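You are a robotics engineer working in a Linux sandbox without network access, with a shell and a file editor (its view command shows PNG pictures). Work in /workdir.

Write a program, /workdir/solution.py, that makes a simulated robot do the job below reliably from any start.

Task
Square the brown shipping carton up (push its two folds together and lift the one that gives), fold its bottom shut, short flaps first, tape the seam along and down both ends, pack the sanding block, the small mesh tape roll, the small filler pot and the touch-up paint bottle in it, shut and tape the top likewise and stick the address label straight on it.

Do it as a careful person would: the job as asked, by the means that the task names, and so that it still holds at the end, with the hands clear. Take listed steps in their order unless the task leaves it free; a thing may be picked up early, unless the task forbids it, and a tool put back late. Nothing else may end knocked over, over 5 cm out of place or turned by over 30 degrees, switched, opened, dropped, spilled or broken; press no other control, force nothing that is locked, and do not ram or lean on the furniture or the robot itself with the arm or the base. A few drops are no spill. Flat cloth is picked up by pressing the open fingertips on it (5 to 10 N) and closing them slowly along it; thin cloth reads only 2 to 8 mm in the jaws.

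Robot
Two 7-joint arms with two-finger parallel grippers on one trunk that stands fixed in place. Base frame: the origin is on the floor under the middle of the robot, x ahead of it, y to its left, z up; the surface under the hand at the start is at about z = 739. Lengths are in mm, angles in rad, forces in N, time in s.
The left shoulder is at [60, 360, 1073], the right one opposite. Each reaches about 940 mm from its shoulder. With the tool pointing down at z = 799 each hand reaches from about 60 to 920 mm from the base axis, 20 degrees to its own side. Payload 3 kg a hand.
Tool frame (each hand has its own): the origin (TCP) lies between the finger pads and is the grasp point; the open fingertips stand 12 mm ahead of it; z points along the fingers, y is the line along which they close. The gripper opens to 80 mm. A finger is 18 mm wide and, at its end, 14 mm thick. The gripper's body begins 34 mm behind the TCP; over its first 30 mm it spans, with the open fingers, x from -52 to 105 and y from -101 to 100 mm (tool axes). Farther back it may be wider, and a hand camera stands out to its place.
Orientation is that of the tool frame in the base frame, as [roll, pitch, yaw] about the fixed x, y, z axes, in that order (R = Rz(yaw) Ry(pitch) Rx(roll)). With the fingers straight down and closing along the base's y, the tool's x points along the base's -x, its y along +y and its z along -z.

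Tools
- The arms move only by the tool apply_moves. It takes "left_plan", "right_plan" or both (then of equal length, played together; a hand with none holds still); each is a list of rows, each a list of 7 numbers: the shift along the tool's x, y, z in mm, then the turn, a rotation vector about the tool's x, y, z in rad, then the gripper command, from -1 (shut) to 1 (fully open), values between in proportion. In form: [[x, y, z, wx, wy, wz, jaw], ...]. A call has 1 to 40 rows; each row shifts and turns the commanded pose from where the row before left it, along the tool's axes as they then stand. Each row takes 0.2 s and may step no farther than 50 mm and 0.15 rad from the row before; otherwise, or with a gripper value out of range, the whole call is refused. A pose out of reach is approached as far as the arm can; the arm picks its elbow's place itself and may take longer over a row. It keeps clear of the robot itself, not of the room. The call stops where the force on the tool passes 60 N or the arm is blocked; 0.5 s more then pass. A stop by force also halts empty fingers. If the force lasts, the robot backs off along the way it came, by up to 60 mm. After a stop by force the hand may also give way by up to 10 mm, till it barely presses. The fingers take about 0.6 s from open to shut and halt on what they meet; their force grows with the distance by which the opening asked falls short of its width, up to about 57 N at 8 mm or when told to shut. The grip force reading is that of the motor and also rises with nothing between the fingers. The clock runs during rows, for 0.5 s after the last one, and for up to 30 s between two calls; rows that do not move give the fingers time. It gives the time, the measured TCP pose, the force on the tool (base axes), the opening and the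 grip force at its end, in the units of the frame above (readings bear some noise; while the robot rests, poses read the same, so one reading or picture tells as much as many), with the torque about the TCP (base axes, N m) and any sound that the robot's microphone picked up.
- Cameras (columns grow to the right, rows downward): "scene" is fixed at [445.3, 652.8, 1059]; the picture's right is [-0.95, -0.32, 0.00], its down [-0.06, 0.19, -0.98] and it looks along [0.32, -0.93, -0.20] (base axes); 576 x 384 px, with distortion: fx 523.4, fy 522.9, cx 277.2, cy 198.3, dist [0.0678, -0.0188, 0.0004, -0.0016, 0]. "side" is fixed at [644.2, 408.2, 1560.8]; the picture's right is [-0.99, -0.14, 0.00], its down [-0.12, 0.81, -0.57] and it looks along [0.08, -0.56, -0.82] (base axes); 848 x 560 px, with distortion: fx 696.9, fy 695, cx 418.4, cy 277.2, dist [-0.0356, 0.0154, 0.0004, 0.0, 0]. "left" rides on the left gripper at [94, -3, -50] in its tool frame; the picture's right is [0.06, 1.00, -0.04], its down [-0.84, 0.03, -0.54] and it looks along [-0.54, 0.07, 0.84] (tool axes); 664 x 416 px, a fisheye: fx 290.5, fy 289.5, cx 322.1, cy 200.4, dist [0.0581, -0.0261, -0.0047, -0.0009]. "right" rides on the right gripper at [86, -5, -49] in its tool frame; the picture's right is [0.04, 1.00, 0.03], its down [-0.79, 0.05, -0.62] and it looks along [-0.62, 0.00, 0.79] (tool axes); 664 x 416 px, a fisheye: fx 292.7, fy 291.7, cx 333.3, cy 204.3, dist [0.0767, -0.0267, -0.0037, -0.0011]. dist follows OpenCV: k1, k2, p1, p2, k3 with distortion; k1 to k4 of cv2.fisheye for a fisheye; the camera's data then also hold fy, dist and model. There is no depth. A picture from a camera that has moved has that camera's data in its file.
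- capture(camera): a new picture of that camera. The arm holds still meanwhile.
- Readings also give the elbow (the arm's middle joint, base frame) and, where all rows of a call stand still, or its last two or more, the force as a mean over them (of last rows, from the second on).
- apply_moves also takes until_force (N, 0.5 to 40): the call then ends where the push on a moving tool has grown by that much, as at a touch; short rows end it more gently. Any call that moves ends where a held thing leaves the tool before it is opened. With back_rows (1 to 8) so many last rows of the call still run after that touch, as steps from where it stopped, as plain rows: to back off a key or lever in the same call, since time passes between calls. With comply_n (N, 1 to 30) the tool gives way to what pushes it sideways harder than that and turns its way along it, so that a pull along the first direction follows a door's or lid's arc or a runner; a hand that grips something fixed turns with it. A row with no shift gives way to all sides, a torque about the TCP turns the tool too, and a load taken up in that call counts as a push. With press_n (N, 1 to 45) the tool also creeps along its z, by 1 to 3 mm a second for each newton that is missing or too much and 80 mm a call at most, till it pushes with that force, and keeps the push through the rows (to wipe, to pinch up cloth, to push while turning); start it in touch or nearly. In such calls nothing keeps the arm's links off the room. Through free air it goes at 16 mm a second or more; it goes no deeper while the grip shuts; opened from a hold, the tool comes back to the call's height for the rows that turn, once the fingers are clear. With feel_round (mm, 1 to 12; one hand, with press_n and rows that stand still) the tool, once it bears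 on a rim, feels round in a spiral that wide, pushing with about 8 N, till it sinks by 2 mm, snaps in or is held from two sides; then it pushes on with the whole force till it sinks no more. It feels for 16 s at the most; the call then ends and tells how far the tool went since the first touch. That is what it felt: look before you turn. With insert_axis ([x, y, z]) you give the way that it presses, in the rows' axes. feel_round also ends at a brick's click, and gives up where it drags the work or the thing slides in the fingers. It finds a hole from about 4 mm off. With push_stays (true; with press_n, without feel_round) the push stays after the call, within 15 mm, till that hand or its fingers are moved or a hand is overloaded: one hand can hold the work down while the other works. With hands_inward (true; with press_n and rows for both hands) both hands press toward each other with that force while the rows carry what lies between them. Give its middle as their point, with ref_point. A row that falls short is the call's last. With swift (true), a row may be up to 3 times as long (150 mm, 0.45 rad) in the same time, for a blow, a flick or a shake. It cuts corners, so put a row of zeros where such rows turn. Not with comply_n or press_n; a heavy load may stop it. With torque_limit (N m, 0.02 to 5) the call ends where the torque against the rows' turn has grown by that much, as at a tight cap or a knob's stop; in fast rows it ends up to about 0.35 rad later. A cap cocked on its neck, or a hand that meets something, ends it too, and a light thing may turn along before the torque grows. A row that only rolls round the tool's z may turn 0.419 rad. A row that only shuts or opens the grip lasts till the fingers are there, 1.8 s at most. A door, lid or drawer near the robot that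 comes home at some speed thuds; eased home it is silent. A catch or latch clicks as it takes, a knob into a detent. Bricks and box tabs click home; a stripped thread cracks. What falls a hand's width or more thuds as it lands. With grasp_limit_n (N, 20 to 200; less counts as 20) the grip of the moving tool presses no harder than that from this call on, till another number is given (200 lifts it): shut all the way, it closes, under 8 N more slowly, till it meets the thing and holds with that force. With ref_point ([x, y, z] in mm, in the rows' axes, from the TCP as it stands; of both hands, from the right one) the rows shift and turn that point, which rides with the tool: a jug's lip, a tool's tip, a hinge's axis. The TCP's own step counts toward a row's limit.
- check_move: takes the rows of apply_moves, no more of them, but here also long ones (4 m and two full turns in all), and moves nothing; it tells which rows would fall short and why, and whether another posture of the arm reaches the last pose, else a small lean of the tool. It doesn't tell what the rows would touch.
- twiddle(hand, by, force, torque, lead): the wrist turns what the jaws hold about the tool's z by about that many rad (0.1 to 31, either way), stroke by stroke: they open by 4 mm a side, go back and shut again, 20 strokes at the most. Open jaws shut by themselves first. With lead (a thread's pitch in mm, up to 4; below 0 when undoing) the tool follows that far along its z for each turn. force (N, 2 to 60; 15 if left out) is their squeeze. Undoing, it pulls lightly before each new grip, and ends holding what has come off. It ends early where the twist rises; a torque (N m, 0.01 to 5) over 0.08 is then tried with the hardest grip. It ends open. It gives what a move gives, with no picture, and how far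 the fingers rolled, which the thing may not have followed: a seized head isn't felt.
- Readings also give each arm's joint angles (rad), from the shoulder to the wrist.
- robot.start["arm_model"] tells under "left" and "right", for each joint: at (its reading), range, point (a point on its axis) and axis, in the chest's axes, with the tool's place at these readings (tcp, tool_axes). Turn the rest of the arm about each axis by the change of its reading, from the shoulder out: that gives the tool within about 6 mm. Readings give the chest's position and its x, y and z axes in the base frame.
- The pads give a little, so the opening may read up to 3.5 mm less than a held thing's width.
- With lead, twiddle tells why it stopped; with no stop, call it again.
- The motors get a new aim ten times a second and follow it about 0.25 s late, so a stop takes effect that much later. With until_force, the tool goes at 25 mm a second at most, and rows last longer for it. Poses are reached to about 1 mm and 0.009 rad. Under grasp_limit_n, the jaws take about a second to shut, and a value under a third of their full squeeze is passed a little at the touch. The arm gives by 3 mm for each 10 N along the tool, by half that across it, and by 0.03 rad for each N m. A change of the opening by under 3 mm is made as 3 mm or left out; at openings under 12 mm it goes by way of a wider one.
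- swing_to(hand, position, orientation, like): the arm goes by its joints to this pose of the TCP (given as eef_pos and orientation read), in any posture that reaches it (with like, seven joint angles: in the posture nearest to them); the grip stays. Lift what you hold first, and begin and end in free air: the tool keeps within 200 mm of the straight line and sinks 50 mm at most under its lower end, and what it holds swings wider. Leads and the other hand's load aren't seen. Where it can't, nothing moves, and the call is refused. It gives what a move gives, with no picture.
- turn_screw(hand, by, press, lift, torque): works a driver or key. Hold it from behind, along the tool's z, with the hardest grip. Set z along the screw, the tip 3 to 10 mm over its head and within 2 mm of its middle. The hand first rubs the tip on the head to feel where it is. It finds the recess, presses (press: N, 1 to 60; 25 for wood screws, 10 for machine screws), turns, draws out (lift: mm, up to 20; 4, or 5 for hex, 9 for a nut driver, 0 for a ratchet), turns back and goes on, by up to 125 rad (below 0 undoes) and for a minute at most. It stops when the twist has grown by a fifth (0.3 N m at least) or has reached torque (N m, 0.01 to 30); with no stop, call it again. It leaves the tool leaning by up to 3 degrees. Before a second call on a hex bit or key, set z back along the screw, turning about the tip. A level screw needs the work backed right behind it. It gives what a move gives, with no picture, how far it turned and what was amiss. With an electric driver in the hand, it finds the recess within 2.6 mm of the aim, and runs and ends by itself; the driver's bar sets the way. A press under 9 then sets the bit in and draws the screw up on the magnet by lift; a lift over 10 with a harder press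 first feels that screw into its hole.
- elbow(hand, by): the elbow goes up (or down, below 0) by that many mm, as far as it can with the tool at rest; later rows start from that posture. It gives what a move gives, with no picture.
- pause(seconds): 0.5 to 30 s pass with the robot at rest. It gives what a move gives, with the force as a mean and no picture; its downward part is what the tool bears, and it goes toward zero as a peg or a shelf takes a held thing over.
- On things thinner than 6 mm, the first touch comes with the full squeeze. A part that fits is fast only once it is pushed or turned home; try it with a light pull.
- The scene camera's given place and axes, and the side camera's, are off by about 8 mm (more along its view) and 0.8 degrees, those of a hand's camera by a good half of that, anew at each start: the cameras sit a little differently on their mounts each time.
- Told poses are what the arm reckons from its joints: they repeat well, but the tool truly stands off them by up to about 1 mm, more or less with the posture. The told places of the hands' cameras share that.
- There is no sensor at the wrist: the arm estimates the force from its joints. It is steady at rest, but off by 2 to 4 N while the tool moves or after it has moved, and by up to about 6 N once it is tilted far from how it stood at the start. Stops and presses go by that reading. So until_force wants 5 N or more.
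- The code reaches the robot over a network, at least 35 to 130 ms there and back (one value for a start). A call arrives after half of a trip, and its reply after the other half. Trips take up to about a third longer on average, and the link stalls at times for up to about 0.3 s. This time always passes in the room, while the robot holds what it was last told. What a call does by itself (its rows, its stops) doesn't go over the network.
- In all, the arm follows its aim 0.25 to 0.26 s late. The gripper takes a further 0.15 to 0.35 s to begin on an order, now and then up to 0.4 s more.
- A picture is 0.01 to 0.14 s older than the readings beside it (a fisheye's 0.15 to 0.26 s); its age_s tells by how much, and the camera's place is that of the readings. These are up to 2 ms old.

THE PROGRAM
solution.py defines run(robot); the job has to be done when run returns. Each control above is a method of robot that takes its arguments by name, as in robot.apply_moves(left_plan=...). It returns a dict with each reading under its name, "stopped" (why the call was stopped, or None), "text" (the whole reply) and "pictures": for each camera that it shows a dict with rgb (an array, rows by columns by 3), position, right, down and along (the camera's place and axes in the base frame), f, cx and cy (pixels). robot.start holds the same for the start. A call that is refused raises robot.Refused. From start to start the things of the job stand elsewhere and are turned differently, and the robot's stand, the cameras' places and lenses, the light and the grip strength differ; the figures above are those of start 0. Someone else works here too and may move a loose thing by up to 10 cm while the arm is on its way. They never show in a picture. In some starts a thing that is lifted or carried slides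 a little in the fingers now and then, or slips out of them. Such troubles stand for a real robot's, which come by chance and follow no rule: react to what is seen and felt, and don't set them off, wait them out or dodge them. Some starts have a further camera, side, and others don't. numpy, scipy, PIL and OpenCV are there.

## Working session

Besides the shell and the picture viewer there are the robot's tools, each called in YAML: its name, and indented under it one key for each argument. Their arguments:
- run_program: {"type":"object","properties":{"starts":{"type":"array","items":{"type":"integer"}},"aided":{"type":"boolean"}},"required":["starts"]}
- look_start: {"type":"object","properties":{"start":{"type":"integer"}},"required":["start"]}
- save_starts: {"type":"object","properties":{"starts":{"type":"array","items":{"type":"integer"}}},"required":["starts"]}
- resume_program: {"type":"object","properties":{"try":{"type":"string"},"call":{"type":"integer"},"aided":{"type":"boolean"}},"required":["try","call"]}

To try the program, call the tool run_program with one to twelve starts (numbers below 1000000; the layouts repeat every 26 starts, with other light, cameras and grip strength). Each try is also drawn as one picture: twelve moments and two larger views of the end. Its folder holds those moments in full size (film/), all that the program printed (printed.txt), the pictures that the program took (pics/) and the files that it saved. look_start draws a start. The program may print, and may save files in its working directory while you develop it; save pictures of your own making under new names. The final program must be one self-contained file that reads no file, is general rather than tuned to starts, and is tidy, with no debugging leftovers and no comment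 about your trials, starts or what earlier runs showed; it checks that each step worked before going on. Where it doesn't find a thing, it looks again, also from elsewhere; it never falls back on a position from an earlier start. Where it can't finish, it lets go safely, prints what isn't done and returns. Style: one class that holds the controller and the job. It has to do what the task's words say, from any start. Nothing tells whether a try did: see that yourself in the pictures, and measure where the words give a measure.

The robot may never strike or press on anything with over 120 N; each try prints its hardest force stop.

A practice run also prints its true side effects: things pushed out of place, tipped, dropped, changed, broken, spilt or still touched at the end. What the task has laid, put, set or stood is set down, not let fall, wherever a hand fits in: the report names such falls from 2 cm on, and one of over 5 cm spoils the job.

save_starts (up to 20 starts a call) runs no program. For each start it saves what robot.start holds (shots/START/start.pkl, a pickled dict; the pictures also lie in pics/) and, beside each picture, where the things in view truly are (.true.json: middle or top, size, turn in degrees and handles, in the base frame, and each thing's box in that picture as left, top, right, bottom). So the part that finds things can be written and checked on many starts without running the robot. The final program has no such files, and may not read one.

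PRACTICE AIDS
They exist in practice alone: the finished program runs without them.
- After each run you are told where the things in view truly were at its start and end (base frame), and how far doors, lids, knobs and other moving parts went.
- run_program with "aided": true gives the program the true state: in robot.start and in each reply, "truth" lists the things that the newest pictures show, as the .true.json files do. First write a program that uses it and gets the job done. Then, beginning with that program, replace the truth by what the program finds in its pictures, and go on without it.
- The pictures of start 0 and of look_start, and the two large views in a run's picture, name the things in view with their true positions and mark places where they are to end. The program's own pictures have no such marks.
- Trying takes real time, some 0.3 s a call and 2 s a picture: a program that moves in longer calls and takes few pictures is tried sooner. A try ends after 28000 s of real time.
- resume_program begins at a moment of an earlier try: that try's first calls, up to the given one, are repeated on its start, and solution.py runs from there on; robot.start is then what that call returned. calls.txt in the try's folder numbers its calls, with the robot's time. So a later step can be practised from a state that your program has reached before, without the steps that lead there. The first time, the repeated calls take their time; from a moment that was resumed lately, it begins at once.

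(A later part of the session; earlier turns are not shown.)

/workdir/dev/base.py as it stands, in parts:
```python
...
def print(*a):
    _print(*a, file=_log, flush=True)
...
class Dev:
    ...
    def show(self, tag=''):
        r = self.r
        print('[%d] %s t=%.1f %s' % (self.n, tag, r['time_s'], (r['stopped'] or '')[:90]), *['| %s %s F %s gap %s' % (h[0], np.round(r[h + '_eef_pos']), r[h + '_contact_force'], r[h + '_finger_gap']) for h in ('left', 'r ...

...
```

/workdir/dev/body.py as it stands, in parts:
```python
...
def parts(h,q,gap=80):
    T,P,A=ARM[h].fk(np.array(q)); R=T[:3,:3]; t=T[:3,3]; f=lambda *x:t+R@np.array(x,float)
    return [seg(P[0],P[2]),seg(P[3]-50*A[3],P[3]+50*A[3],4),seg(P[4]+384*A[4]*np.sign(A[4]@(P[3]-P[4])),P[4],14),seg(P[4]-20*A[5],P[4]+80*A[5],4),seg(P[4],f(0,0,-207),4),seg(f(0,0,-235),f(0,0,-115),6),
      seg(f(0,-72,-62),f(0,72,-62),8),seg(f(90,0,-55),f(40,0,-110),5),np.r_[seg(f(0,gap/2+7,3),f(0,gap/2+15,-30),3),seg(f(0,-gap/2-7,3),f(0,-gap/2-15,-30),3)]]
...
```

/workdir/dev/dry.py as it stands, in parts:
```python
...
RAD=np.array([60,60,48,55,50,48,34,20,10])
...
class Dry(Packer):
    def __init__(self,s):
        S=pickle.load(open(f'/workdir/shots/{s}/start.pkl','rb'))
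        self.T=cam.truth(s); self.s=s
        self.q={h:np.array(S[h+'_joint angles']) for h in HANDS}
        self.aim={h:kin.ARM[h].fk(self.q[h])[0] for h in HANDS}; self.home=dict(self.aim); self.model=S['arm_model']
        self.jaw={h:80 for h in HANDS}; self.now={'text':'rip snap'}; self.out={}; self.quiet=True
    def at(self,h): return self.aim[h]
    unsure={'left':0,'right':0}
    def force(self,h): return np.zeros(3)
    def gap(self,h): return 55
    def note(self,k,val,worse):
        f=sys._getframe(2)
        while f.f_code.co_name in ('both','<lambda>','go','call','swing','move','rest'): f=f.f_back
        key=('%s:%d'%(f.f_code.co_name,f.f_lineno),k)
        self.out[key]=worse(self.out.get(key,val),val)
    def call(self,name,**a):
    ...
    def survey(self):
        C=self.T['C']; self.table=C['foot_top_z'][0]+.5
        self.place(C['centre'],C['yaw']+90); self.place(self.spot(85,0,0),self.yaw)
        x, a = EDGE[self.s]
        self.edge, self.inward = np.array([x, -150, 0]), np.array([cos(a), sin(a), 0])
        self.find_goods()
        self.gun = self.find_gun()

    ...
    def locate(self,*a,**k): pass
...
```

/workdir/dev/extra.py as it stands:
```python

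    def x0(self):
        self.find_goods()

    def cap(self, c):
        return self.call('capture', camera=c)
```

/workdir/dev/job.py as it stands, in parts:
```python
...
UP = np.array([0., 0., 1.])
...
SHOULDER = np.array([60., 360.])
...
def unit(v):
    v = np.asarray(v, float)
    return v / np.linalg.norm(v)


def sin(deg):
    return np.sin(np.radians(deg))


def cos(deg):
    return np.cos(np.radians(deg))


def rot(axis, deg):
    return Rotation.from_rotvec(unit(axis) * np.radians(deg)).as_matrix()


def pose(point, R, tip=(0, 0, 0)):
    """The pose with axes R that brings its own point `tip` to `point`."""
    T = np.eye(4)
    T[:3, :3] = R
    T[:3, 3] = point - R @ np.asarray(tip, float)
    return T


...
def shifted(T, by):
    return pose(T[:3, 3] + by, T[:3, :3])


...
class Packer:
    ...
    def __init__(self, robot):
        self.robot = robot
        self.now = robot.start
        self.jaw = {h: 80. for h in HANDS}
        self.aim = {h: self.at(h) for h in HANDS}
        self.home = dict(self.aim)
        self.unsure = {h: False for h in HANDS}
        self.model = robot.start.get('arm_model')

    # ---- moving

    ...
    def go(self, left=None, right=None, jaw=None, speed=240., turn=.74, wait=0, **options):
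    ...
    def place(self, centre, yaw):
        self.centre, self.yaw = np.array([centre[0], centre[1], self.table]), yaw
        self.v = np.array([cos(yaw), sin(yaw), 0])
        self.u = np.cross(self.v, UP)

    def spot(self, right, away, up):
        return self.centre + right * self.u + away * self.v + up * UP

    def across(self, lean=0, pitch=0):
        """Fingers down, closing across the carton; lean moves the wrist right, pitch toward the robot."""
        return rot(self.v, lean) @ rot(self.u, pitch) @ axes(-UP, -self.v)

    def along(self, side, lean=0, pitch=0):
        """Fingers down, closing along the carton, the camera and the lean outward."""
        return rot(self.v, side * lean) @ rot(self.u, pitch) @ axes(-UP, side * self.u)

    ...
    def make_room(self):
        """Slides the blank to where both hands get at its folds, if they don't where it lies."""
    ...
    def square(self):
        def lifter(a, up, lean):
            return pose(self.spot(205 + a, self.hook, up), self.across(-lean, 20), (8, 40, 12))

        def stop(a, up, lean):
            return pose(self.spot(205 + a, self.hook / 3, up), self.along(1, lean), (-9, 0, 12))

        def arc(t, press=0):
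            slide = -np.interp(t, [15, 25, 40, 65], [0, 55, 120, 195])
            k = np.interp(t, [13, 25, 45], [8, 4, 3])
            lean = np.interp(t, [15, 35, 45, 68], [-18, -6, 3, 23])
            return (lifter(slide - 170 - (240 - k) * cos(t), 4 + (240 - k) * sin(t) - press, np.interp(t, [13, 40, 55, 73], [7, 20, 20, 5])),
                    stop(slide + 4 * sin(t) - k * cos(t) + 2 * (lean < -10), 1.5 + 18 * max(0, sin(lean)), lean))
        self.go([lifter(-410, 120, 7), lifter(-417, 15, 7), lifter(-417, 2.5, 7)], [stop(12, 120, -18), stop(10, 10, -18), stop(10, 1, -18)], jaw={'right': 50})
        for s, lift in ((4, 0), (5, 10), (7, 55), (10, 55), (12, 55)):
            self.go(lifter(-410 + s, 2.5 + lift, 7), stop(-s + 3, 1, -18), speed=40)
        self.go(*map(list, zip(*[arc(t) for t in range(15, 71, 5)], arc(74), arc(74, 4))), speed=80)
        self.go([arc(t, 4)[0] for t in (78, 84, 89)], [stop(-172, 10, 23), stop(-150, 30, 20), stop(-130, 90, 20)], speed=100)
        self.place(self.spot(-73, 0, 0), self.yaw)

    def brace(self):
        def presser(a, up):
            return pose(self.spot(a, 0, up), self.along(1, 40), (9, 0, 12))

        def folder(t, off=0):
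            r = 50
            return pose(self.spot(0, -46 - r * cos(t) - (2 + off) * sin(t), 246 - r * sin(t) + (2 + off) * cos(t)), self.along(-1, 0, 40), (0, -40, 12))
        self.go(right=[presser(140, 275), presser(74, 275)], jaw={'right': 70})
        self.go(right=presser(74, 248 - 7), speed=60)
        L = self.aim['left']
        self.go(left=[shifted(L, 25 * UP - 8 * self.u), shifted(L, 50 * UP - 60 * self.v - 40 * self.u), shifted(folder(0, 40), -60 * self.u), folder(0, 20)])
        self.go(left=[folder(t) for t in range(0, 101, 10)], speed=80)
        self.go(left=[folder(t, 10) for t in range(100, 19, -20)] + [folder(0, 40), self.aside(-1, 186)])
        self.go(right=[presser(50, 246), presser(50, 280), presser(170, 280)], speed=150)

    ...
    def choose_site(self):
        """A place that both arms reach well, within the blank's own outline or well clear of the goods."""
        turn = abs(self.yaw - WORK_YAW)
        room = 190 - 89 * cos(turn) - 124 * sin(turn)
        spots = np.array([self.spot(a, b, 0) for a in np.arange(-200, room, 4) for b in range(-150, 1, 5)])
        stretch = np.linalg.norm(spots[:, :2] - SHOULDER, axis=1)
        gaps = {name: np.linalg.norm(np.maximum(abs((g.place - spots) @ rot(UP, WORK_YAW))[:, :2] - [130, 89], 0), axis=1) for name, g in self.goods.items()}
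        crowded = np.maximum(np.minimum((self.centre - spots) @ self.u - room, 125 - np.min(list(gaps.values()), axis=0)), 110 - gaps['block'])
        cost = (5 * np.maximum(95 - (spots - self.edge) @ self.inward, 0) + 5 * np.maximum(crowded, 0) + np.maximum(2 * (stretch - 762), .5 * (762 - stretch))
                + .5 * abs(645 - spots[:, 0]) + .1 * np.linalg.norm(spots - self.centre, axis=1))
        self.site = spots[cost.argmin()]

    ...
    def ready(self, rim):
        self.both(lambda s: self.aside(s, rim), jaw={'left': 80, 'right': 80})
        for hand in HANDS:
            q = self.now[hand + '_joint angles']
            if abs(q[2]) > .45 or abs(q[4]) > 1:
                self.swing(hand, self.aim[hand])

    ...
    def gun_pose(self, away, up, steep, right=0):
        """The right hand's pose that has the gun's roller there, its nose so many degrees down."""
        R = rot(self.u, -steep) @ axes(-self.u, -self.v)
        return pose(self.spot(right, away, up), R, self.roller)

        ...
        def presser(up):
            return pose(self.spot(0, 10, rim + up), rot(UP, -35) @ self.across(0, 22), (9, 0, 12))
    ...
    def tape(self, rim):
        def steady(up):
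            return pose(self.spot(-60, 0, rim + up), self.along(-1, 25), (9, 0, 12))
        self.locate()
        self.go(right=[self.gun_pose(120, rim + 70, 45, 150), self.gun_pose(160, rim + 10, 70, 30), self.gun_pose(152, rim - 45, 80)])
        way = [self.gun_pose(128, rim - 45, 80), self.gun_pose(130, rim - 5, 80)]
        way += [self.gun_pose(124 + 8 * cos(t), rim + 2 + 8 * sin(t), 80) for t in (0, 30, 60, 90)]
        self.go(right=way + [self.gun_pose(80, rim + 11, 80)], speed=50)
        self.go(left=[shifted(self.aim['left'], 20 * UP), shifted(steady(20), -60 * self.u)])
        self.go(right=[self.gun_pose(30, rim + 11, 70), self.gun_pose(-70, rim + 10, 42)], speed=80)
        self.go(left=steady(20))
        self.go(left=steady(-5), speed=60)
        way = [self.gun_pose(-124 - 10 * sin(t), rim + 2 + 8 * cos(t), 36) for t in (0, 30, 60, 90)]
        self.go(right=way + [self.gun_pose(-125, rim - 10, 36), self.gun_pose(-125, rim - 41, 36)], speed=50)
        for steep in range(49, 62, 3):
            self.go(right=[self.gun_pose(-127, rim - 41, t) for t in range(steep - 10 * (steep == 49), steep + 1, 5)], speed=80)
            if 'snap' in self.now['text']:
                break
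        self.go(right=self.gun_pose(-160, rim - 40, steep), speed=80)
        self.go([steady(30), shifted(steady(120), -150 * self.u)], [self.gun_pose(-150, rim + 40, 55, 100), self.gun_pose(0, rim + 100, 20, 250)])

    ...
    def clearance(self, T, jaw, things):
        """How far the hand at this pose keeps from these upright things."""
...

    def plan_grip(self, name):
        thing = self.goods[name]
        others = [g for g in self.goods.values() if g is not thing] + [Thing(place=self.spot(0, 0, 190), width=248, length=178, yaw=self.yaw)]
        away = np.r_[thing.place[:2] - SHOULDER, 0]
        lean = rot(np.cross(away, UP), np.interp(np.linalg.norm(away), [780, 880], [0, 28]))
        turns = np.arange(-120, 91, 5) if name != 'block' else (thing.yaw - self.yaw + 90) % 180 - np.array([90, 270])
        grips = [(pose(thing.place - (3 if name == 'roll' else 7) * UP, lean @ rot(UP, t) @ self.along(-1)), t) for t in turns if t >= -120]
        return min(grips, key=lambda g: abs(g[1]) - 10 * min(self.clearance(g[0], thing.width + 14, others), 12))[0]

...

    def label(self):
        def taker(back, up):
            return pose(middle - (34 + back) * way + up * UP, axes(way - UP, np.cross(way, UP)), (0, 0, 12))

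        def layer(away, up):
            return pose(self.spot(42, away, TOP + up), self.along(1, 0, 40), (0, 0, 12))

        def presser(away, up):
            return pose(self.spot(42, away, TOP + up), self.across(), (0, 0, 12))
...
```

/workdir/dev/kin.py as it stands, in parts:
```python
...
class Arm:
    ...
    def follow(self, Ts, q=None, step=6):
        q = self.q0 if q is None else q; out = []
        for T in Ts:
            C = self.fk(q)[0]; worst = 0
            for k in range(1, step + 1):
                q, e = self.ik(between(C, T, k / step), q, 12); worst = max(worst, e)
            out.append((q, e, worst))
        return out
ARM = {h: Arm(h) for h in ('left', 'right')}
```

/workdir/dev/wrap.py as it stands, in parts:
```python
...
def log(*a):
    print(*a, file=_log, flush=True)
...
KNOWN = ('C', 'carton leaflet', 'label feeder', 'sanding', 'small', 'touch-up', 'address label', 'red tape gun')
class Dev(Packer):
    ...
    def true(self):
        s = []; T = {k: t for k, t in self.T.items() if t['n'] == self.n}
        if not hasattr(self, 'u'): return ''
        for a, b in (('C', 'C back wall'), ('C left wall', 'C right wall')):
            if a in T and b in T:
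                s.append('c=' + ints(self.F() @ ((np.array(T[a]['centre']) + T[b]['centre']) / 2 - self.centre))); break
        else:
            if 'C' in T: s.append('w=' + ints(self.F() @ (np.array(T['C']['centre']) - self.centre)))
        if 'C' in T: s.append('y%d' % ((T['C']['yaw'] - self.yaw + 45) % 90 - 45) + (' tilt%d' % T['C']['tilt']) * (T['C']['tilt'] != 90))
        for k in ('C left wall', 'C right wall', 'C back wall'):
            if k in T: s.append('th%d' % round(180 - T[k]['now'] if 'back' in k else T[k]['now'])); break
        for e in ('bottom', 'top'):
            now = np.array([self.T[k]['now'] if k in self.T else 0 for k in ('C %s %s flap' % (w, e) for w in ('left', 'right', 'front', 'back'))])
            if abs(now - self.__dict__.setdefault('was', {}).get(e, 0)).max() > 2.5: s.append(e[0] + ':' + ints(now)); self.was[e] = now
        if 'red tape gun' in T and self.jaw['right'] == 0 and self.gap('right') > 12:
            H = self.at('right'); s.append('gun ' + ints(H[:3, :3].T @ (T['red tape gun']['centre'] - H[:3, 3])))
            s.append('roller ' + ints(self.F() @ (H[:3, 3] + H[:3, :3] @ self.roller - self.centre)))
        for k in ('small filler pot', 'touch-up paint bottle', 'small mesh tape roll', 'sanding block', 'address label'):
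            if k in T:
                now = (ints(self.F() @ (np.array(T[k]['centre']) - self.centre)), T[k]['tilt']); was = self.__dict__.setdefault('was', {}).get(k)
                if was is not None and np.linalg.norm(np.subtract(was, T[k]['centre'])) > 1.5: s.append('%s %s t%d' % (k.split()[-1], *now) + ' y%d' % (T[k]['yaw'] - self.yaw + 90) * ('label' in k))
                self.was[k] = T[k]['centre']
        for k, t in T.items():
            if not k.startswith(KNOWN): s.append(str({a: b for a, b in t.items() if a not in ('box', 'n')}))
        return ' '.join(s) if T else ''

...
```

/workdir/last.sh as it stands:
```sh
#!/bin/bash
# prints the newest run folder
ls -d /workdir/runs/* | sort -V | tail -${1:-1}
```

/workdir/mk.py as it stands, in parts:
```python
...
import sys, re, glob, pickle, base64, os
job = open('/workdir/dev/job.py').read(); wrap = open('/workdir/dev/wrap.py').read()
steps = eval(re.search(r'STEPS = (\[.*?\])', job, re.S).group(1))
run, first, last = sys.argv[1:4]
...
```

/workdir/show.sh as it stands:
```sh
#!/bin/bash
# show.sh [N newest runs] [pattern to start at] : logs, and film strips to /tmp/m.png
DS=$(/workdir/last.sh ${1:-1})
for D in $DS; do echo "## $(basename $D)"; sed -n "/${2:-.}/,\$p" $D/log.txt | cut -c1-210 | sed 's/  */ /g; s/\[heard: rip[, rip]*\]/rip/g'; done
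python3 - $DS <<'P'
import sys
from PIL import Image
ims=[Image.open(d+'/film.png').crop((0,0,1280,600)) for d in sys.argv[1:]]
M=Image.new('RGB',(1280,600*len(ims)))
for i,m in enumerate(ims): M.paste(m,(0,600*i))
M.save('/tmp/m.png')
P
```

```bash
cd /workdir
cat > /tmp/a.py <<'E'
import sys; sys.path.insert(0,'dev')
from dry import *
print(kin.ARM['left'].lim.T)
for s in (1,2,7):
    d=Dry(s); d.step=''; d.survey(); d.make_room()
    for yaw in (-10,-15):
      d.place(d.site,yaw)
      for side,lean,tilt,u,v,z in ((1,8,0,-36,-10,50),(1,0,0,-27,-10,50),(-1,8,6,36,20,54),(-1,8,-12,36,-26,64),(-1,0,-12,27,-26,64)):
        T=pose(d.spot(u,v,z),d.along(side,lean,tilt))
        r=kin.ARM['left'].follow([pose(d.spot(-200,80,270),d.across()),pose(d.spot(-27*side,0,270),d.along(side)),pose(d.spot(u,v,110),d.along(side,lean,tilt)),T],None,10); q=r[-1][0]
        c=[]
        for k,P in list(enumerate(body.parts('left',q)))[2:5]:
            p=(P-d.centre)@np.array([d.u,d.v,UP]).T
            c.append(np.linalg.norm(np.maximum(abs(p)-[89,124,190],0),axis=1).min()-RAD[k])
        print(s,yaw,side,lean,tilt,'err',[int(x[2]) for x in r[1:]],q,int(min(c)))
E
OMP_NUM_THREADS=1 python3 /tmp/a.py; sed -n '/== pack/,$p' runs/053_start1/log.txt | cut -c1-150 | head -16;  sed -n '/== pack/,/== short_top/p' runs/048_start11/log.txt | grep -i "bottle" | cut -c1-150
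```

```text
[[-2.86 -1.73 -2.86  0.1  -2.86 -0.58 -3.65]
 [ 2.86  1.73  2.86  3.04  2.86  3.12  2.08]]
1 -10 1 8 0 err [0, 0, 0] [ 1.37  1.33 -1.01  1.19  0.96  1.2   1.8 ] 10
1 -10 1 0 0 err [0, 0, 0] [ 1.36  1.26 -0.94  1.26  1.03  1.11  1.72] 11
1 -10 -1 8 6 err [0, 0, 0] [ 0.67  1.12  0.19  1.09 -0.16  0.77 -0.89] -3
1 -10 -1 8 -12 err [0, 0, 0] [ 0.66  1.14  0.23  0.99  0.02  1.13 -1.01] 12
1 -10 -1 0 -12 err [0, 0, 0] [ 0.71  1.2   0.18  0.85 -0.05  1.28 -0.94] 26
1 -15 1 8 0 err [0, 0, 0] [ 1.35  1.3  -0.96  1.19  0.9   1.16  1.73] 9
1 -15 1 0 0 err [0, 0, 0] [ 1.32  1.23 -0.88  1.25  0.97  1.09  1.65] 11
1 -15 -1 8 6 err [0, 0, 0] [ 0.67  1.12  0.19  1.1  -0.14  0.78 -0.99] -4
1 -15 -1 8 -12 err [0, 0, 0] [ 0.66  1.14  0.23  0.98  0.02  1.15 -1.09] 13
1 -15 -1 0 -12 err [0, 0, 0] [ 0.71  1.19  0.18  0.86 -0.06  1.28 -1.01] 26
2 -10 1 8 0 err [0, 0, 0] [ 1.27  1.3  -0.96  1.2   0.91  1.16  1.73] 9
2 -10 1 0 0 err [0, 0, 0] [ 1.24  1.23 -0.88  1.26  0.97  1.08  1.65] 11
2 -10 -1 8 6 err [0, 0, 0] [ 0.59  1.12  0.18  1.11 -0.13  0.77 -0.99] -4
2 -10 -1 8 -12 err [0, 0, 0] [ 0.58  1.14  0.22  0.99  0.03  1.14 -1.09] 13
2 -10 -1 0 -12 err [0, 0, 0] [ 0.63  1.18  0.17  0.87 -0.05  1.27 -1.02] 26
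2 -15 1 8 0 err [0, 0, 0] [ 1.24  1.27 -0.91  1.2   0.84  1.12  1.66] 8
2 -15 1 0 0 err [0, 0, 0] [ 1.2   1.2  -0.82  1.25  0.9   1.05  1.59] 11
2 -15 -1 8 6 err [0, 0, 0] [ 0.59  1.11  0.19  1.11 -0.12  0.77 -1.09] -4
2 -15 -1 8 -12 err [0, 0, 0] [ 0.58  1.13  0.21  0.99  0.02  1.16 -1.17] 15
2 -15 -1 0 -12 err [0, 0, 0] [ 0.63  1.17  0.16  0.89 -0.06  1.27 -1.1 ] 26
7 -10 1 8 0 err [0, 0, 0] [ 1.21  1.28 -0.94  1.2   0.87  1.15  1.68] 8
7 -10 1 0 0 err [0, 0, 0] [ 1.17  1.21 -0.86  1.26  0.93  1.08  1.61] 11
7 -10 -1 8 6 err [0, 0, 0] [ 0.54  1.1   0.18  1.12 -0.11  0.78 -1.05] -4
7 -10 -1 8 -12 err [0, 0, 0] [ 0.53  1.12  0.21  0.99  0.03  1.17 -1.14] 14
7 -10 -1 0 -12 err [0, 0, 0] [ 0.58  1.17  0.16  0.88 -0.05  1.28 -1.07] 26
7 -15 1 8 0 err [0, 0, 0] [ 1.18  1.24 -0.88  1.21  0.8   1.11  1.62] 7
7 -15 1 0 0 err [0, 0, 0] [ 1.13  1.18 -0.78  1.25  0.85  1.05  1.55] 11
7 -15 -1 8 6 err [0, 0, 0] [ 0.54  1.1   0.18  1.12 -0.09  0.78 -1.15] -6
7 -15 -1 8 -12 err [0, 0, 0] [ 0.54  1.12  0.2   0.99  0.03  1.19 -1.22] 16
7 -15 -1 0 -12 err [0, 0, 0] [ 0.59  1.16  0.15  0.9  -0.06  1.28 -1.15] 26
== pack t=192
79 ready:268 L 1,1,-1 R 0,1,-1 | c=0,1,52 y-1 th88   
80 pick:432 L 2,1,-1 R 0,-1,0 | w=-86,-1,52 y-1 {'name': 'orange crew t-shirt', 'centre': [868.0, 404.0, 778.0], 'corners': [[775.0, 272.0, 741.0], [9
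81 pick:433 L 0,1,1 R -1,-1,0 | w=-86,-1,52 y-1 {'name': 'orange crew t-shirt', 'centre': [868.0, 404.0, 778.0], 'corners': [[775.0, 272.0, 741.0], [9
82 pick:434 L 0,2,4 R 0,-1,0 | w=-86,-1,52 y-1 {'name': 'orange crew t-shirt', 'centre': [868.0, 404.0, 778.0], 'corners': [[775.0, 272.0, 741.0], [93
83 pick:435 L 0,1,-3 R 0,1,0 | c=0,1,52 y-1 th88 pot -296,198,100 t4 {'name': 'orange crew t-shirt', 'centre': [868.0, 404.0, 778.0], 'corners': [[775
84 pick:436 L 1,3,0 R -1,-1,0 | c=0,1,52 y-1 th88 pot -299,178,248 t4 {'name': 'orange crew t-shirt', 'centre': [868.0, 404.0, 778.0], 'corners': [[77
85 pack:450 L 0,1,-2 R -1,-1,0 | c=0,1,52 y-1 th88 pot 25,-3,248 t11   
86 pack:452 L 0,1,-1 R 0,0,1 | c=0,0,52 y0 th88 pot 26,21,44 t4   
87 pack:453 L 0,2,0 R -1,1,1 | c=0,0,52 y0 th88 pot 26,21,36 t3  1 (left hand): the force on the tool changed by as much as w 
88 pack:454 L 0,1,1 R -1,1,1 | c=0,0,52 y0 th88 pot 24,19,32 t3   
89 pack:455 L 1,0,-1 R -1,1,1 | c=0,0,52 y0 th88   
90 pack:458 L 0,0,-1 R -1,0,2 | c=0,0,52 y0 th88   
91 pack:459 L -3,-8,16 R 0,0,0 | c=1,19,52 y1 th88 pot 26,62,40 t26   
92 pack:460 L 1,3,4 R -1,0,0 | c=1,19,52 y1 th88 pot 27,81,34 t1   
93 pack:461 L 1,3,6 R -1,0,-1 | c=1,19,52 y1 th88 pot 27,77,38 t10   
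104 pick:431 L 1,1,-2 R 0,-1,-2 | c=0,0,52 y0 th88 bottle -184,145,108 t0   
105 pick:432 L -1,1,-4 R 0,0,-3 | c=0,0,52 y0 th88 bottle -189,126,242 t0   
106 pack:446 L 1,1,-1 R -1,-1,-3 | c=0,0,52 y0 th88 bottle 25,-7,244 t17   
107 pack:448 L 0,2,-1 R -1,-1,-2 | c=0,0,52 y0 th88 bottle 26,-36,56 t29   
108 pack:449 L 1,0,1 R 0,-1,-2 | c=0,0,52 y0 th88 bottle 26,-36,46 t29  1 (left hand): the force on the tool changed by as much as w 
109 pack:450 L 1,0,2 R 0,-1,-2 | c=0,0,52 y0 th88 bottle 22,-38,46 t26   
110 pack:451 L 1,2,0 R 0,-1,-2 | c=0,0,52 y0 th88 bottle 23,-57,40 t0   
113 pack:456 L -1,1,1 R 0,-1,-2 | c=0,0,52 y0 th88 bottle 23,-84,40 t0   
```

```bash
cd /workdir && python3 - <<'E'
s=open('/workdir/dev/job.py').read()
s=s.replace('''            lean = np.interp(t, [15, 35, 45, 68], [-18, -6, 3, 23])
''','''            lean = np.interp(t, [15, 35, 45, 68, 74, 89], [-18, -6, 3, 23, 23, 42])
            climb = max(0, 117 * sin(lean) - 55 * cos(lean) - 3)
''')
s=s.replace("stop(slide + 4 * sin(t) - k * cos(t) + 2 * (lean < -10), 1.5 + 18 * max(0, sin(lean)), lean))","stop(slide + 4 * sin(t) - (k + climb) * cos(t) + 2 * (lean < -10), 1.5 + 18 * max(0, sin(lean)) + climb, lean))")
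s=s.replace('''arc(74), arc(74, 4))), speed=80)
        self.go([arc(t, 4)[0] for t in (78, 84, 89)], [stop(-172, 10, 23), stop(-150, 30, 20), stop(-130, 90, 20)], speed=100)
''','''arc(74), arc(74, 4))), speed=80)
        self.go(*map(list, zip(*[arc(t, 4.5) for t in (79, 84, 89)])), speed=80)
''')
s=s.replace("self.go(right=[presser(140, 275), presser(74, 275)], jaw={'right': 70})\n        self.go(right=presser(74, 248 - 7), speed=60)","self.go(right=[shifted(self.aim['right'], 15 * self.u), presser(130, 275), presser(74, 275)], jaw={'right': 70})\n        self.go(right=presser(74, 248 - 6), speed=60)")
a=s.index("    def plan_grip("); b=s.index("    def label(")
s=s[:a]+'''    def stretch(self, hand, T):
        """The distance from shoulder to wrist that this pose takes; an arm has 719 mm."""
        x, y, z = (T[:3, 3] - self.shoulder[hand]) @ T[:3, :3]
        return np.hypot(np.hypot(x, y) - 88, z - 210)

    def plan_grip(self, name):
        thing = self.goods[name]
        others = [g for g in self.goods.values() if g is not thing] + [Thing(place=self.spot(0, 0, 190), width=248, length=178, yaw=self.yaw)]
        turns = np.arange(-100, 151, 10) if name != 'block' else (thing.yaw - self.yaw) % 180 - np.array([0, 180])
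        choices = sorted((abs(tilt) + .5 * abs(lean - 6) + .05 * abs(turn - 45), turn, lean, tilt)
                         for turn in turns if -110 < turn < 160 for lean in range(-12, 25, 6) for tilt in range(-18, 19, 6))
        best = np.inf, None, None
        for cost, turn, lean, tilt in choices:
            grip = pose(thing.place - (3 if name == 'roll' else 7) * UP, rot(UP, turn) @ self.along(-1, lean, tilt))
            cost += 5 * max(0, self.stretch('left', grip) - 708)
            if cost < best[0]:
                cost += 5 * max(0, 10 - self.clearance(grip, thing.width + 14, others))
                best = min(best, (cost, grip, lean), key=lambda b: b[0])
        return best[1:]

    def pick(self, name):
        grip, lean = self.plan_grip(name)
        width = self.goods[name].width
        above = shifted(grip, (self.table + 270 - grip[2, 3]) * UP - 20 * unit(np.r_[grip[:2, 3] - SHOULDER, 0]))
        self.go(left=[pose(self.spot(-150, 0, 280), self.across()), above, shifted(grip, 60 * UP)], jaw={'left': min(width + 14, 80)})
        self.go(left=grip, speed=80)
        self.go(jaw={'left': 0}, wait=2, grasp_limit_n=20)
        self.go(left=shifted(grip, 70 * UP), speed=100)
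        self.go(left=[above, pose(self.spot(-100, 0, 280), self.across())])
        del self.goods[name]
        return width, grip[2, 3] - self.table - 6, lean

    def pack(self):
        def inside(up, share=1.):
            return pose(self.spot(-side * (27 + 1.1 * lean * share), away * share, up), self.along(side, lean * share, tilt * share))
        self.ready(186)
        for name, side, away, tilt in (('bottle', -1, -34, -20), ('pot', -1, 20, 4), ('roll', 1, -5, 0), ('block', 1, -5, 0)):
            floor = 4 + height if name == 'block' else 4 - .5 * min(tilt, 0)
            height = self.goods[name].height
            width, hang, lean = self.pick(name)
            lean = np.clip(lean, 6, 6 if name == 'block' else 12)
            self.go(left=inside(270, 0))
            self.locate()
            self.go(left=[inside(260, 0), inside(135, 0), inside(115), inside(floor + hang + 12)], speed=120)
            self.go(left=inside(floor + hang - 6), until_force=6)
            self.go(jaw={'left': 80 if name == 'bottle' else width + 8}, wait=2)
            self.go(left=[inside(115), inside(135, 0), inside(270, 0)], speed=150)
        self.go(left=pose(self.spot(-100, 0, 300), self.across()))

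'''+s[b:]
s=s.replace("        self.model = robot.start.get('arm_model')\n","        self.model = robot.start.get('arm_model')\n        self.shoulder = {'left': np.array([60, 360, 1073.]), 'right': np.array([60, -360, 1073.])}\n")
open('/workdir/dev/job.py','w').write(s)
s=open('/workdir/dev/dry.py').read()
s=s.replace("    unsure={","    shoulder = {'left': np.array([60, 360, 1073.]), 'right': np.array([60, -360, 1073.])}\n    unsure={")
open('/workdir/dev/dry.py','w').write(s)
w=open('/workdir/dev/wrap.py').read()
w=w.replace("""        for k, t in T.items():
            if not k.startswith(KNOWN): s.append(str({a: b for a, b in t.items() if a not in ('box', 'n')}))
""","").replace("'sanding block', 'address label'):","'sanding block', 'address label', 'touch-up goods board'):")
open('/workdir/dev/wrap.py','w').write(w)
E
OMP_NUM_THREADS=1 python3 dev/dry.py survey short_top;  ./mk.py - survey label
```

```text
 0 (627.0, -150.0, -15.0) slide 10,-20 8; fold_short:303 palm-wrist 13
 1 (602.0, -175.0, -15.0) slide -15,0 8; fold_short:303 palm-wrist 9; tape:362 rMISS 12; pack:465 lwrist-BOX -18; pack:466 lwrist-BOX -18
 2 (645.0, -126.0, -15.0) square:203 rwrist-BOX 9; square:204 rwrist-BOX 11; pack:465 lwrist-BOX -11; pack:466 lwrist-BOX -11
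 3 (653.0, -120.0, 35.0) pack:464 lq4 64; pack:465 lq4 60; pack:466 lq4 60; pack:467 lq4 65
 4 (645.0, -127.0, -15.0) pack:464 lq4 65; pack:465 lq4 60; pack:466 lq4 60; pack:467 lq4 66
 5 (642.0, -131.0, 0.0) pack:464 lq4 66; pack:465 lq4 62,lwrist-BOX -8; pack:466 lq4 62,lwrist-BOX -8; pack:467 lq4 68
 6 (646.0, -128.0, 40.0) 
 7 (670.0, -95.0, -15.0) tape:353 rq4 50,rMISS 35; pack:464 lq4 65; pack:465 lq4 61; pack:466 lq4 61; pack:467 lq4 66; fold_short:303 lq6 -12
 8 (644.0, -129.0, -35.0) slide 15,-40 8; pack:464 lq4 67; pack:465 lq4 63,lwrist-BOX -10; pack:466 lq4 63,lwrist-BOX -10; pack:467 lq4 67
 9 (644.0, -128.0, -15.0) slide 5,-10 8; pack:464 lq4 66; pack:465 lq4 62,lwrist-BOX -9; pack:466 lq4 62,lwrist-BOX -9; pack:467 lq4 67
10 (645.0, -127.0, -15.0) pack:464 lq4 68; pack:465 lq4 64; pack:466 lq4 64; pack:467 lq4 69
11 (645.0, -145.0, -35.0) slide 35,-15 8; square:204 rq6 -20; brace:214 rq6 -20; fold_short:303 palm-wrist 14; pack:462 lq4 67; pack:464 lq4 50; pack:465 lMISS 20,lq4 50,lwrist-BOX -8; pack:466 lMISS 20,lq4 50,lwrist-BOX -8; pack:467 lq4 50
12 (649.0, -104.0, -15.0) pack:465 lwrist-BOX -12; pack:466 lwrist-BOX -12
```

```bash
cd /workdir && python3 - <<'E'
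s=open('/workdir/dev/job.py').read()
s=s.replace("6 if name == 'block' else 12)","6 if name == 'block' else 9)")
s=s.replace("np.maximum(95 - (spots","np.maximum(88 - (spots").replace("2 * (stretch - 762), .5 * (762 - stretch)","2 * (stretch - 758), .5 * (758 - stretch)")
s=s.replace("self.gun_pose(160, rim + 10, 70, 30), self.gun_pose(152, rim - 45, 80)","self.gun_pose(156, rim + 10, 62, 40), self.gun_pose(150, rim - 45, 74)")
s=s.replace("[self.gun_pose(128, rim - 45, 80), self.gun_pose(130, rim - 5, 80)]","[self.gun_pose(128, rim - 45, 74), self.gun_pose(130, rim - 5, 74)]").replace("rim + 2 + 8 * sin(t), 80) for t in (0, 30, 60, 90)]","rim + 2 + 8 * sin(t), 74) for t in (0, 30, 60, 90)]")
s=s.replace("self.gun_pose(-124 - 10 * sin(t), rim + 2 + 8 * cos(t), 36)","self.gun_pose(-124 - 10 * sin(t), rim + 2 + 8 * cos(t), 36)")
open('/workdir/dev/job.py','w').write(s)
E
OMP_NUM_THREADS=1 python3 dev/dry.py survey label 1 7 11 3;  ./mk.py - survey label
```

```text
 1 (597.0, -174.0, -15.0) slide -15,0 8; fold_short:303 palm-wrist 9; tape:362 rMISS 23; tape:368 rMISS 7; pack:465 lwrist-BOX -12; pack:466 lwrist-BOX -12
 7 (665.0, -96.0, -15.0) tape:353 rq4 50,rMISS 20; pack:464 lq4 73; pack:465 lq4 71; pack:466 lq4 71; pack:467 lq4 74; fold_short:303 lq6 -11
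11 (638.0, -139.0, -35.0) slide 35,-15 8; square:204 rq6 -20; brace:214 rq6 -20; pack:464 lq4 73; pack:465 lq4 70,lwrist-BOX -8; pack:466 lq4 70,lwrist-BOX -8; pack:467 lq4 73
 3 (648.0, -118.0, 35.0) pack:465 lq4 73; pack:466 lq4 73; slide -70,-29 99
```

```bash
cd /workdir && cat > /tmp/a.py <<'E'
import sys; sys.path.insert(0,'dev')
from dry import *
for s in (1,7):
    d=Dry(s); d.step=''; d.survey(); d.make_room(); d.place(d.site,-10); d.roller=np.array([-184,-33.5,0])
    for yaw in (-10,-17):
      d.place(d.site-14*d.u*(yaw<-10),yaw); rim=186
      W=[(120,rim+70,45,150),(156,rim+10,62,40),(150,rim-45,74),(124,rim+10,74),(30,rim+11,70),(-70,rim+10,42),(-134,rim,36),(-125,rim-41,36),(-160,rim-40,49)]
      r=kin.ARM['right'].follow([d.gun_pose(*w) for w in W],None,10)
      for w,x in zip(W,r):
        if x[2]>2: print(s,yaw,w,x[0],int(x[1]),int(x[2]),int(d.stretch('right',d.gun_pose(*w))))
E
OMP_NUM_THREADS=1 python3 /tmp/a.py; sed -n '/== shut_bottom/,/== pack/p' runs/053_start1/log.txt | cut -c1-170 | sed 's/  */ /g'
```

```text
1 -10 (-134, 186, 36) [ 0.2  -0.58 -0.02  3.04  1.86  1.35 -0.33] 25 25 160
== shut_bottom t=111
46 shut:342 L 1,3,0 R 0,-1,-4 | c=0,0,136 y0 th88 gun -42,17,0 roller 337,158,278 
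47 shut:343 L 0,1,0 R 0,-1,-3 | c=0,0,136 y0 th88 b:89,89,51,48 gun -42,17,0 roller 337,158,278 
48 shut:344 L 0,1,6 R 0,-1,-3 | c=-2,0,136 y0 th88 b:89,89,69,68 gun -42,18,1 roller 337,158,279 
49 shut:345 L -1,2,11 R 0,-1,-3 | c=-1,0,136 y0 th88 b:90,90,89,88 gun -42,17,1 roller 337,158,279 
== tape_bottom t=120
50 tape:351 L 1,2,9 R -2,-2,-4 | c=0,0,136 y0 th88 gun -42,17,1 roller -1,151,141 
51 tape:354 L 0,1,10 R -1,0,2 | c=0,0,136 y0 th88 gun -42,17,0 roller -1,81,200 [heard: rip, rip, rip]
52 tape:355 L 2,2,-1 R -3,-2,4 | c=0,0,136 y0 th88 gun -42,17,0 roller -1,81,200 
53 tape:356 L 1,2,-1 R -3,-3,3 | c=0,0,136 y0 th88 gun -43,18,0 roller 0,-67,199 [heard: rip, rip, rip]
54 tape:357 L -1,1,1 R -3,-2,2 | c=0,0,136 y0 th88 gun -43,17,1 roller 0,-67,199 
55 tape:358 L 0,-3,11 R -2,-1,3 | c=0,0,136 y0 th88 gun -43,18,1 roller 0,-67,199 
56 tape:360 L 2,-1,10 R -1,-7,-2 | c=1,1,136 y1 th88 gun -43,16,1 roller 1,-132,138 [heard: rip, rip]
57 tape:362 L 1,-1,10 R -1,-9,-4 | c=1,1,136 y1 th88 gun -43,16,1 roller 0,-134,141 [heard: snap]
58 tape:365 L 1,-1,10 R -1,-1,-4 | c=1,1,136 y1 th88 gun -43,17,1 roller 1,-159,146 
59 tape:366 L -1,0,0 R -3,-2,-4 | c=0,1,136 y1 th88 gun -43,17,0 roller 250,0,285 
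== return_gun t=147
60 return_gun:369 L -1,0,0 R -2,-2,-4 | w=-87,4,136 y1 th88 gun -43,17,0 roller 338,158,52 
61 return_gun:370 L -1,1,0 R 0,0,-4 | w=-87,4,136 y1 th88 gun -43,17,1 roller 338,158,29 
62 return_gun:371 L -1,1,0 R -1,-1,1 | w=-87,4,136 y1 th88 
63 return_gun:372 L 0,1,0 R 0,1,-2 | c=0,1,136 y1 th88 
== turn_over t=157
64 ready:268 L -1,2,-1 R 2,0,-1 | c=0,1,136 y1 th88 
65 swing L 1,1,0 R 2,-1,-1 | c=0,1,136 y1 th88 
66 swing L 0,1,0 R 0,-1,1 | c=0,1,136 y1 th88 
67 tip:227 L 0,1,1 R -2,-2,-1 | c=0,0,136 y0 th88 
68 tip:228 L -15,-3,3 R 15,-3,0 | c=0,2,136 y0 th88 
69 tip:229 L -14,1,0 R 13,-1,-2 | c=0,2,159 y-1 tilt89 th88 
70 tip:231 L -12,1,0 R 11,-1,-2 | c=0,44,148 y22 tilt89 th88 
71 tip:232 L 1,0,0 R -3,-2,0 | c=3,43,123 y-1 tilt92 th88 
72 tip:233 L -1,1,1 R -2,-2,0 | c=3,43,123 y-1 tilt92 th88 
73 tip:227 L 1,3,2 R -3,-2,0 | c=3,43,123 y-1 tilt92 th88 
74 tip:228 L -14,-3,3 R 10,-3,2 | c=0,43,124 y3 tilt91 th88 t:0,0,7,4 
75 tip:229 L -11,2,-3 R 7,-2,-2 | c=0,44,146 y21 tilt91 th88 
76 tip:231 L -10,-3,1 R 7,0,1 | c=0,4,74 y-1 tilt88 th88 
77 tip:232 L 1,1,0 R -2,-2,-1 | c=0,1,52 y-1 th88 t:0,0,1,2 
78 tip:233 L 1,1,1 R -1,-3,-1 | c=0,1,52 y-1 th88 
== pack t=192
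```

```bash
cd /workdir && sed -i 's/+ .5 \* abs(645 - spots\[:, 0\])/+ .5 * abs(645 - spots[:, 0]) + 3 * np.maximum(606 - spots[:, 0], 0)/' dev/job.py && ./mk.py - survey label && cat > tail.sh <<'E'
#!/bin/bash
# tail.sh N LINES : last lines of the newest N runs' logs
for D in $(/workdir/last.sh ${1:-1}); do echo "## $(basename $D)"; tail -${2:-8} $D/log.txt | cut -c1-200 | sed 's/  */ /g'; done; /workdir/show.sh ${1:-1} NOTHING >/dev/null
E
chmod +x tail.sh
```

```text
(no output)
```

run_program:
  starts: [2,12]
  aided: true

```text
start 2: the program ran to its end; ended at 85 s after 35 calls; force stops 0; side effects: none; picture: runs/054_start2/film.png
truly, at the start (base frame, mm): brown shipping carton middle [666.0, -182.0, 732.0], turned -79.0 degrees; sanding block middle [699.0, 124.0, 749.0], turned -88.0 degrees; brown shipping carton inside top [622.0, -190.0, 819.0], turned -79.0 degrees; small mesh tape roll middle [834.0, 180.0, 761.0], turned -145.0 degrees; small filler pot middle [705.0, 226.0, 762.0], turned -14.0 degrees; touch-up paint bottle middle [836.0, 87.0, 768.0], turned 152.0 degrees; address label middle [892.0, -353.0, 806.0], turned -107.0 degrees; brown shipping carton front bottom flap middle [574.0, -199.0, 732.0], turned to 0.0 degrees (shut 90.0, open 0.0); brown shipping carton left bottom flap middle [571.0, -164.0, 739.0], turned to 0.0 degrees (shut 90.0, open 0.0); brown shipping carton back bottom flap middle [605.0, -366.0, 742.0], turned to 0.0 degrees (shut 90.0, open 0.0); brown shipping carton right bottom flap middle [616.0, -400.0, 735.0], turned to -0.0 degrees (shut 90.0, open 0.0); brown shipping carton left wall middle [659.0, -147.0, 739.0], turned to 2.0 degrees (shut 90.0, open 0.0); brown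 shipping carton back wall middle [698.0, -349.0, 742.0], turned to 178.0 degrees (shut 90.0, open 0.0); brown shipping carton right wall middle [704.0, -383.0, 735.0], turned to 2.0 degrees (shut 90.0, open 0.0); brown shipping carton left top flap middle [747.0, -130.0, 739.0], turned to 0.0 degrees (shut 90.0, open 0.0); brown shipping carton front top flap middle [758.0, -164.0, 732.0], turned to 0.0 degrees (shut 90.0, open 0.0)
truly, at the end (base frame, mm): brown shipping carton middle [632.0, -44.0, 739.0], turned -79.0 degrees; sanding block middle [699.0, 124.0, 749.0], turned -87.0 degrees; brown shipping carton inside top [589.0, -58.0, 825.0], turned -79.0 degrees; small mesh tape roll middle [834.0, 180.0, 761.0], turned -145.0 degrees; small filler pot middle [705.0, 226.0, 762.0], turned -14.0 degrees; touch-up paint bottle middle [836.0, 87.0, 768.0], turned 152.0 degrees; address label middle [892.0, -353.0, 806.0], turned -107.0 degrees; brown shipping carton back wall middle [664.0, -201.0, 802.0], turned to 156.6 degrees (shut 90.0, open 0.0); brown shipping carton back top flap middle [756.0, -182.0, 802.0], turned to 0.0 degrees (shut 90.0, open 0.0); brown shipping carton back bottom flap middle [572.0, -219.0, 802.0], turned to 0.0 degrees (shut 90.0, open 0.0); brown shipping carton right wall middle [672.0, -241.0, 762.0], turned to 23.4 degrees (shut 90.0, open 0.0); brown shipping carton right top flap middle [760.0, -223.0, 762.0], turned to 0.1 degrees (shut 90.0, open 0.0); brown shipping carton right bottom flap middle [583.0, -258.0, 762.0], turned to 0.4 degrees (shut 90.0, open 0.0); brown shipping carton left bottom flap middle [536.0, -22.0, 778.0], turned to 0.2 degrees (shut 90.0, open 0.0); brown shipping carton left wall middle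 [624.0, -4.0, 778.0], turned to 23.4 degrees (shut 90.0, open 0.0); brown shipping carton front bottom flap middle [540.0, -63.0, 739.0], turned to 0.5 degrees (shut 90.0, open 0.0)
truly, parts that move: brown shipping carton front bottom flap turns from 90 (shut) to 0 (open) degrees: 0 at the start, 0 to 0.5 on the way, 0.5 at the end; brown shipping carton left bottom flap turns from 90 (shut) to 0 (open) degrees: 0 at the start, 0 to 0.2 on the way, 0.2 at the end; brown shipping carton back bottom flap turns from 90 (shut) to 0 (open) degrees: 0 at the start, 0 to 0 on the way, 0 at the end; brown shipping carton right bottom flap turns from 90 (shut) to 0 (open) degrees: -0 at the start, -0 to 0.5 on the way, 0.4 at the end; brown shipping carton left wall turns from 90 (shut) to 0 (open) degrees: 2 at the start, 2 to 87.7 on the way, 23.4 at the end; brown shipping carton back wall turns from 90 (shut) to 0 (open) degrees: 178 at the start, 92.3 to 178 on the way, 156.6 at the end; brown shipping carton right wall turns from 90 (shut) to 0 (open) degrees: 2 at the start, 2 to 87.7 on the way, 23.4 at the end; brown shipping carton left top flap turns from 90 (shut) to 0 (open) degrees: 0 at the start, 0 to 0.3 on the way, 0.3 at the end

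start 12: the program ran to its end; ended at 141 s after 60 calls; force stops 0; side effects: owner carton front bottom is still touched; owner gun is still touched; owner carton back bottom is still touched; picture: runs/054_start12/film.png
truly, at the start (base frame, mm): brown shipping carton middle [686.0, 55.0, 745.0], turned -87.0 degrees; sanding block middle [857.0, 401.0, 762.0], turned 63.0 degrees; brown shipping carton inside top [642.0, 53.0, 832.0], turned -87.0 degrees; small mesh tape roll middle [887.0, 317.0, 772.0], turned 113.0 degrees; small filler pot middle [729.0, 311.0, 774.0], turned 29.0 degrees; touch-up paint bottle middle [705.0, 420.0, 779.0], turned -174.0 degrees; address label middle [929.0, -190.0, 818.0], turned -92.0 degrees; brown shipping carton back bottom flap middle [601.0, -119.0, 755.0], turned to 0.0 degrees (shut 90.0, open 0.0); brown shipping carton right bottom flap middle [607.0, -154.0, 748.0], turned to -0.0 degrees (shut 90.0, open 0.0); brown shipping carton back wall middle [695.0, -115.0, 755.0], turned to 178.0 degrees (shut 90.0, open 0.0); brown shipping carton right wall middle [697.0, -150.0, 748.0], turned to 2.0 degrees (shut 90.0, open 0.0); brown shipping carton front bottom flap middle [593.0, 50.0, 745.0], turned to 0.0 degrees (shut 90.0, open 0.0); brown shipping carton left bottom flap middle [595.0, 86.0, 752.0], turned to 0.0 degrees (shut 90.0, open 0.0); brown shipping carton left wall middle [685.0, 90.0, 752.0], turned to 2.0 degrees (shut 90.0, open 0.0); brown shipping carton back top flap middle [789.0, -110.0, 755.0], turned to 0.0 degrees (shut 90.0, open 0.0); brown shipping carton right top flap middle [787.0, -145.0, 748.0], turned to -0.0 degrees (shut 90.0, open 0.0)
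truly, at the end (base frame, mm): brown shipping carton middle [665.0, -88.0, 880.0], turned 26.0 degrees; sanding block middle [857.0, 401.0, 762.0], turned 63.0 degrees; brown shipping carton inside top [627.0, -11.0, 924.0], turned 26.0 degrees; small mesh tape roll middle [887.0, 317.0, 772.0], turned 113.0 degrees; small filler pot middle [729.0, 311.0, 774.0], turned 29.0 degrees; touch-up paint bottle middle [705.0, 420.0, 779.0], turned -174.0 degrees; address label middle [929.0, -190.0, 818.0], turned -92.0 degrees; brown shipping carton front bottom flap middle [646.0, -50.0, 930.0], turned to 90.3 degrees (shut 90.0, open 0.0); red tape gun middle [519.0, -66.0, 1061.0], turned -18.0 degrees; brown shipping carton back bottom flap middle [612.0, 33.0, 943.0], turned to 73.4 degrees (shut 90.0, open 0.0); brown shipping carton left bottom flap middle [559.0, -45.0, 926.0], turned to 90.0 degrees (shut 90.0, open 0.0); brown shipping carton back wall middle [593.0, 70.0, 880.0], turned to 92.1 degrees (shut 90.0, open 0.0); brown shipping carton left wall middle [520.0, -63.0, 880.0], turned to 87.9 degrees (shut 90.0, open 0.0); brown shipping carton front top flap middle [665.0, -88.0, 786.0], turned to -0.3 degrees (shut 90.0, open 0.0); brown shipping carton back top flap middle [594.0, 69.0, 786.0], turned to 0.9 degrees (shut 90.0, open 0.0); brown shipping carton left top flap middle [520.0, -63.0, 790.0], turned to 0.2 degrees (shut 90.0, open 0.0)
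truly, parts that move: brown shipping carton back bottom flap turns from 90 (shut) to 0 (open) degrees: 0 at the start, -0.1 to 90.3 on the way, 73.4 at the end; brown shipping carton right bottom flap turns from 90 (shut) to 0 (open) degrees: -0 at the start, -0 to 92.6 on the way, 90 at the end; brown shipping carton back wall turns from 90 (shut) to 0 (open) degrees: 178 at the start, 89.2 to 178 on the way, 92.1 at the end; brown shipping carton right wall turns from 90 (shut) to 0 (open) degrees: 2 at the start, 2 to 90.8 on the way, 87.9 at the end; brown shipping carton front bottom flap turns from 90 (shut) to 0 (open) degrees: 0 at the start, -4.3 to 90.3 on the way, 90.3 at the end; brown shipping carton left bottom flap turns from 90 (shut) to 0 (open) degrees: 0 at the start, 0 to 94.5 on the way, 90 at the end; brown shipping carton left wall turns from 90 (shut) to 0 (open) degrees: 2 at the start, 2 to 90.8 on the way, 87.9 at the end; brown shipping carton back top flap turns from 90 (shut) to 0 (open) degrees: 0 at the start, -0.2 to 2.2 on the way, 0.9 at the end
```

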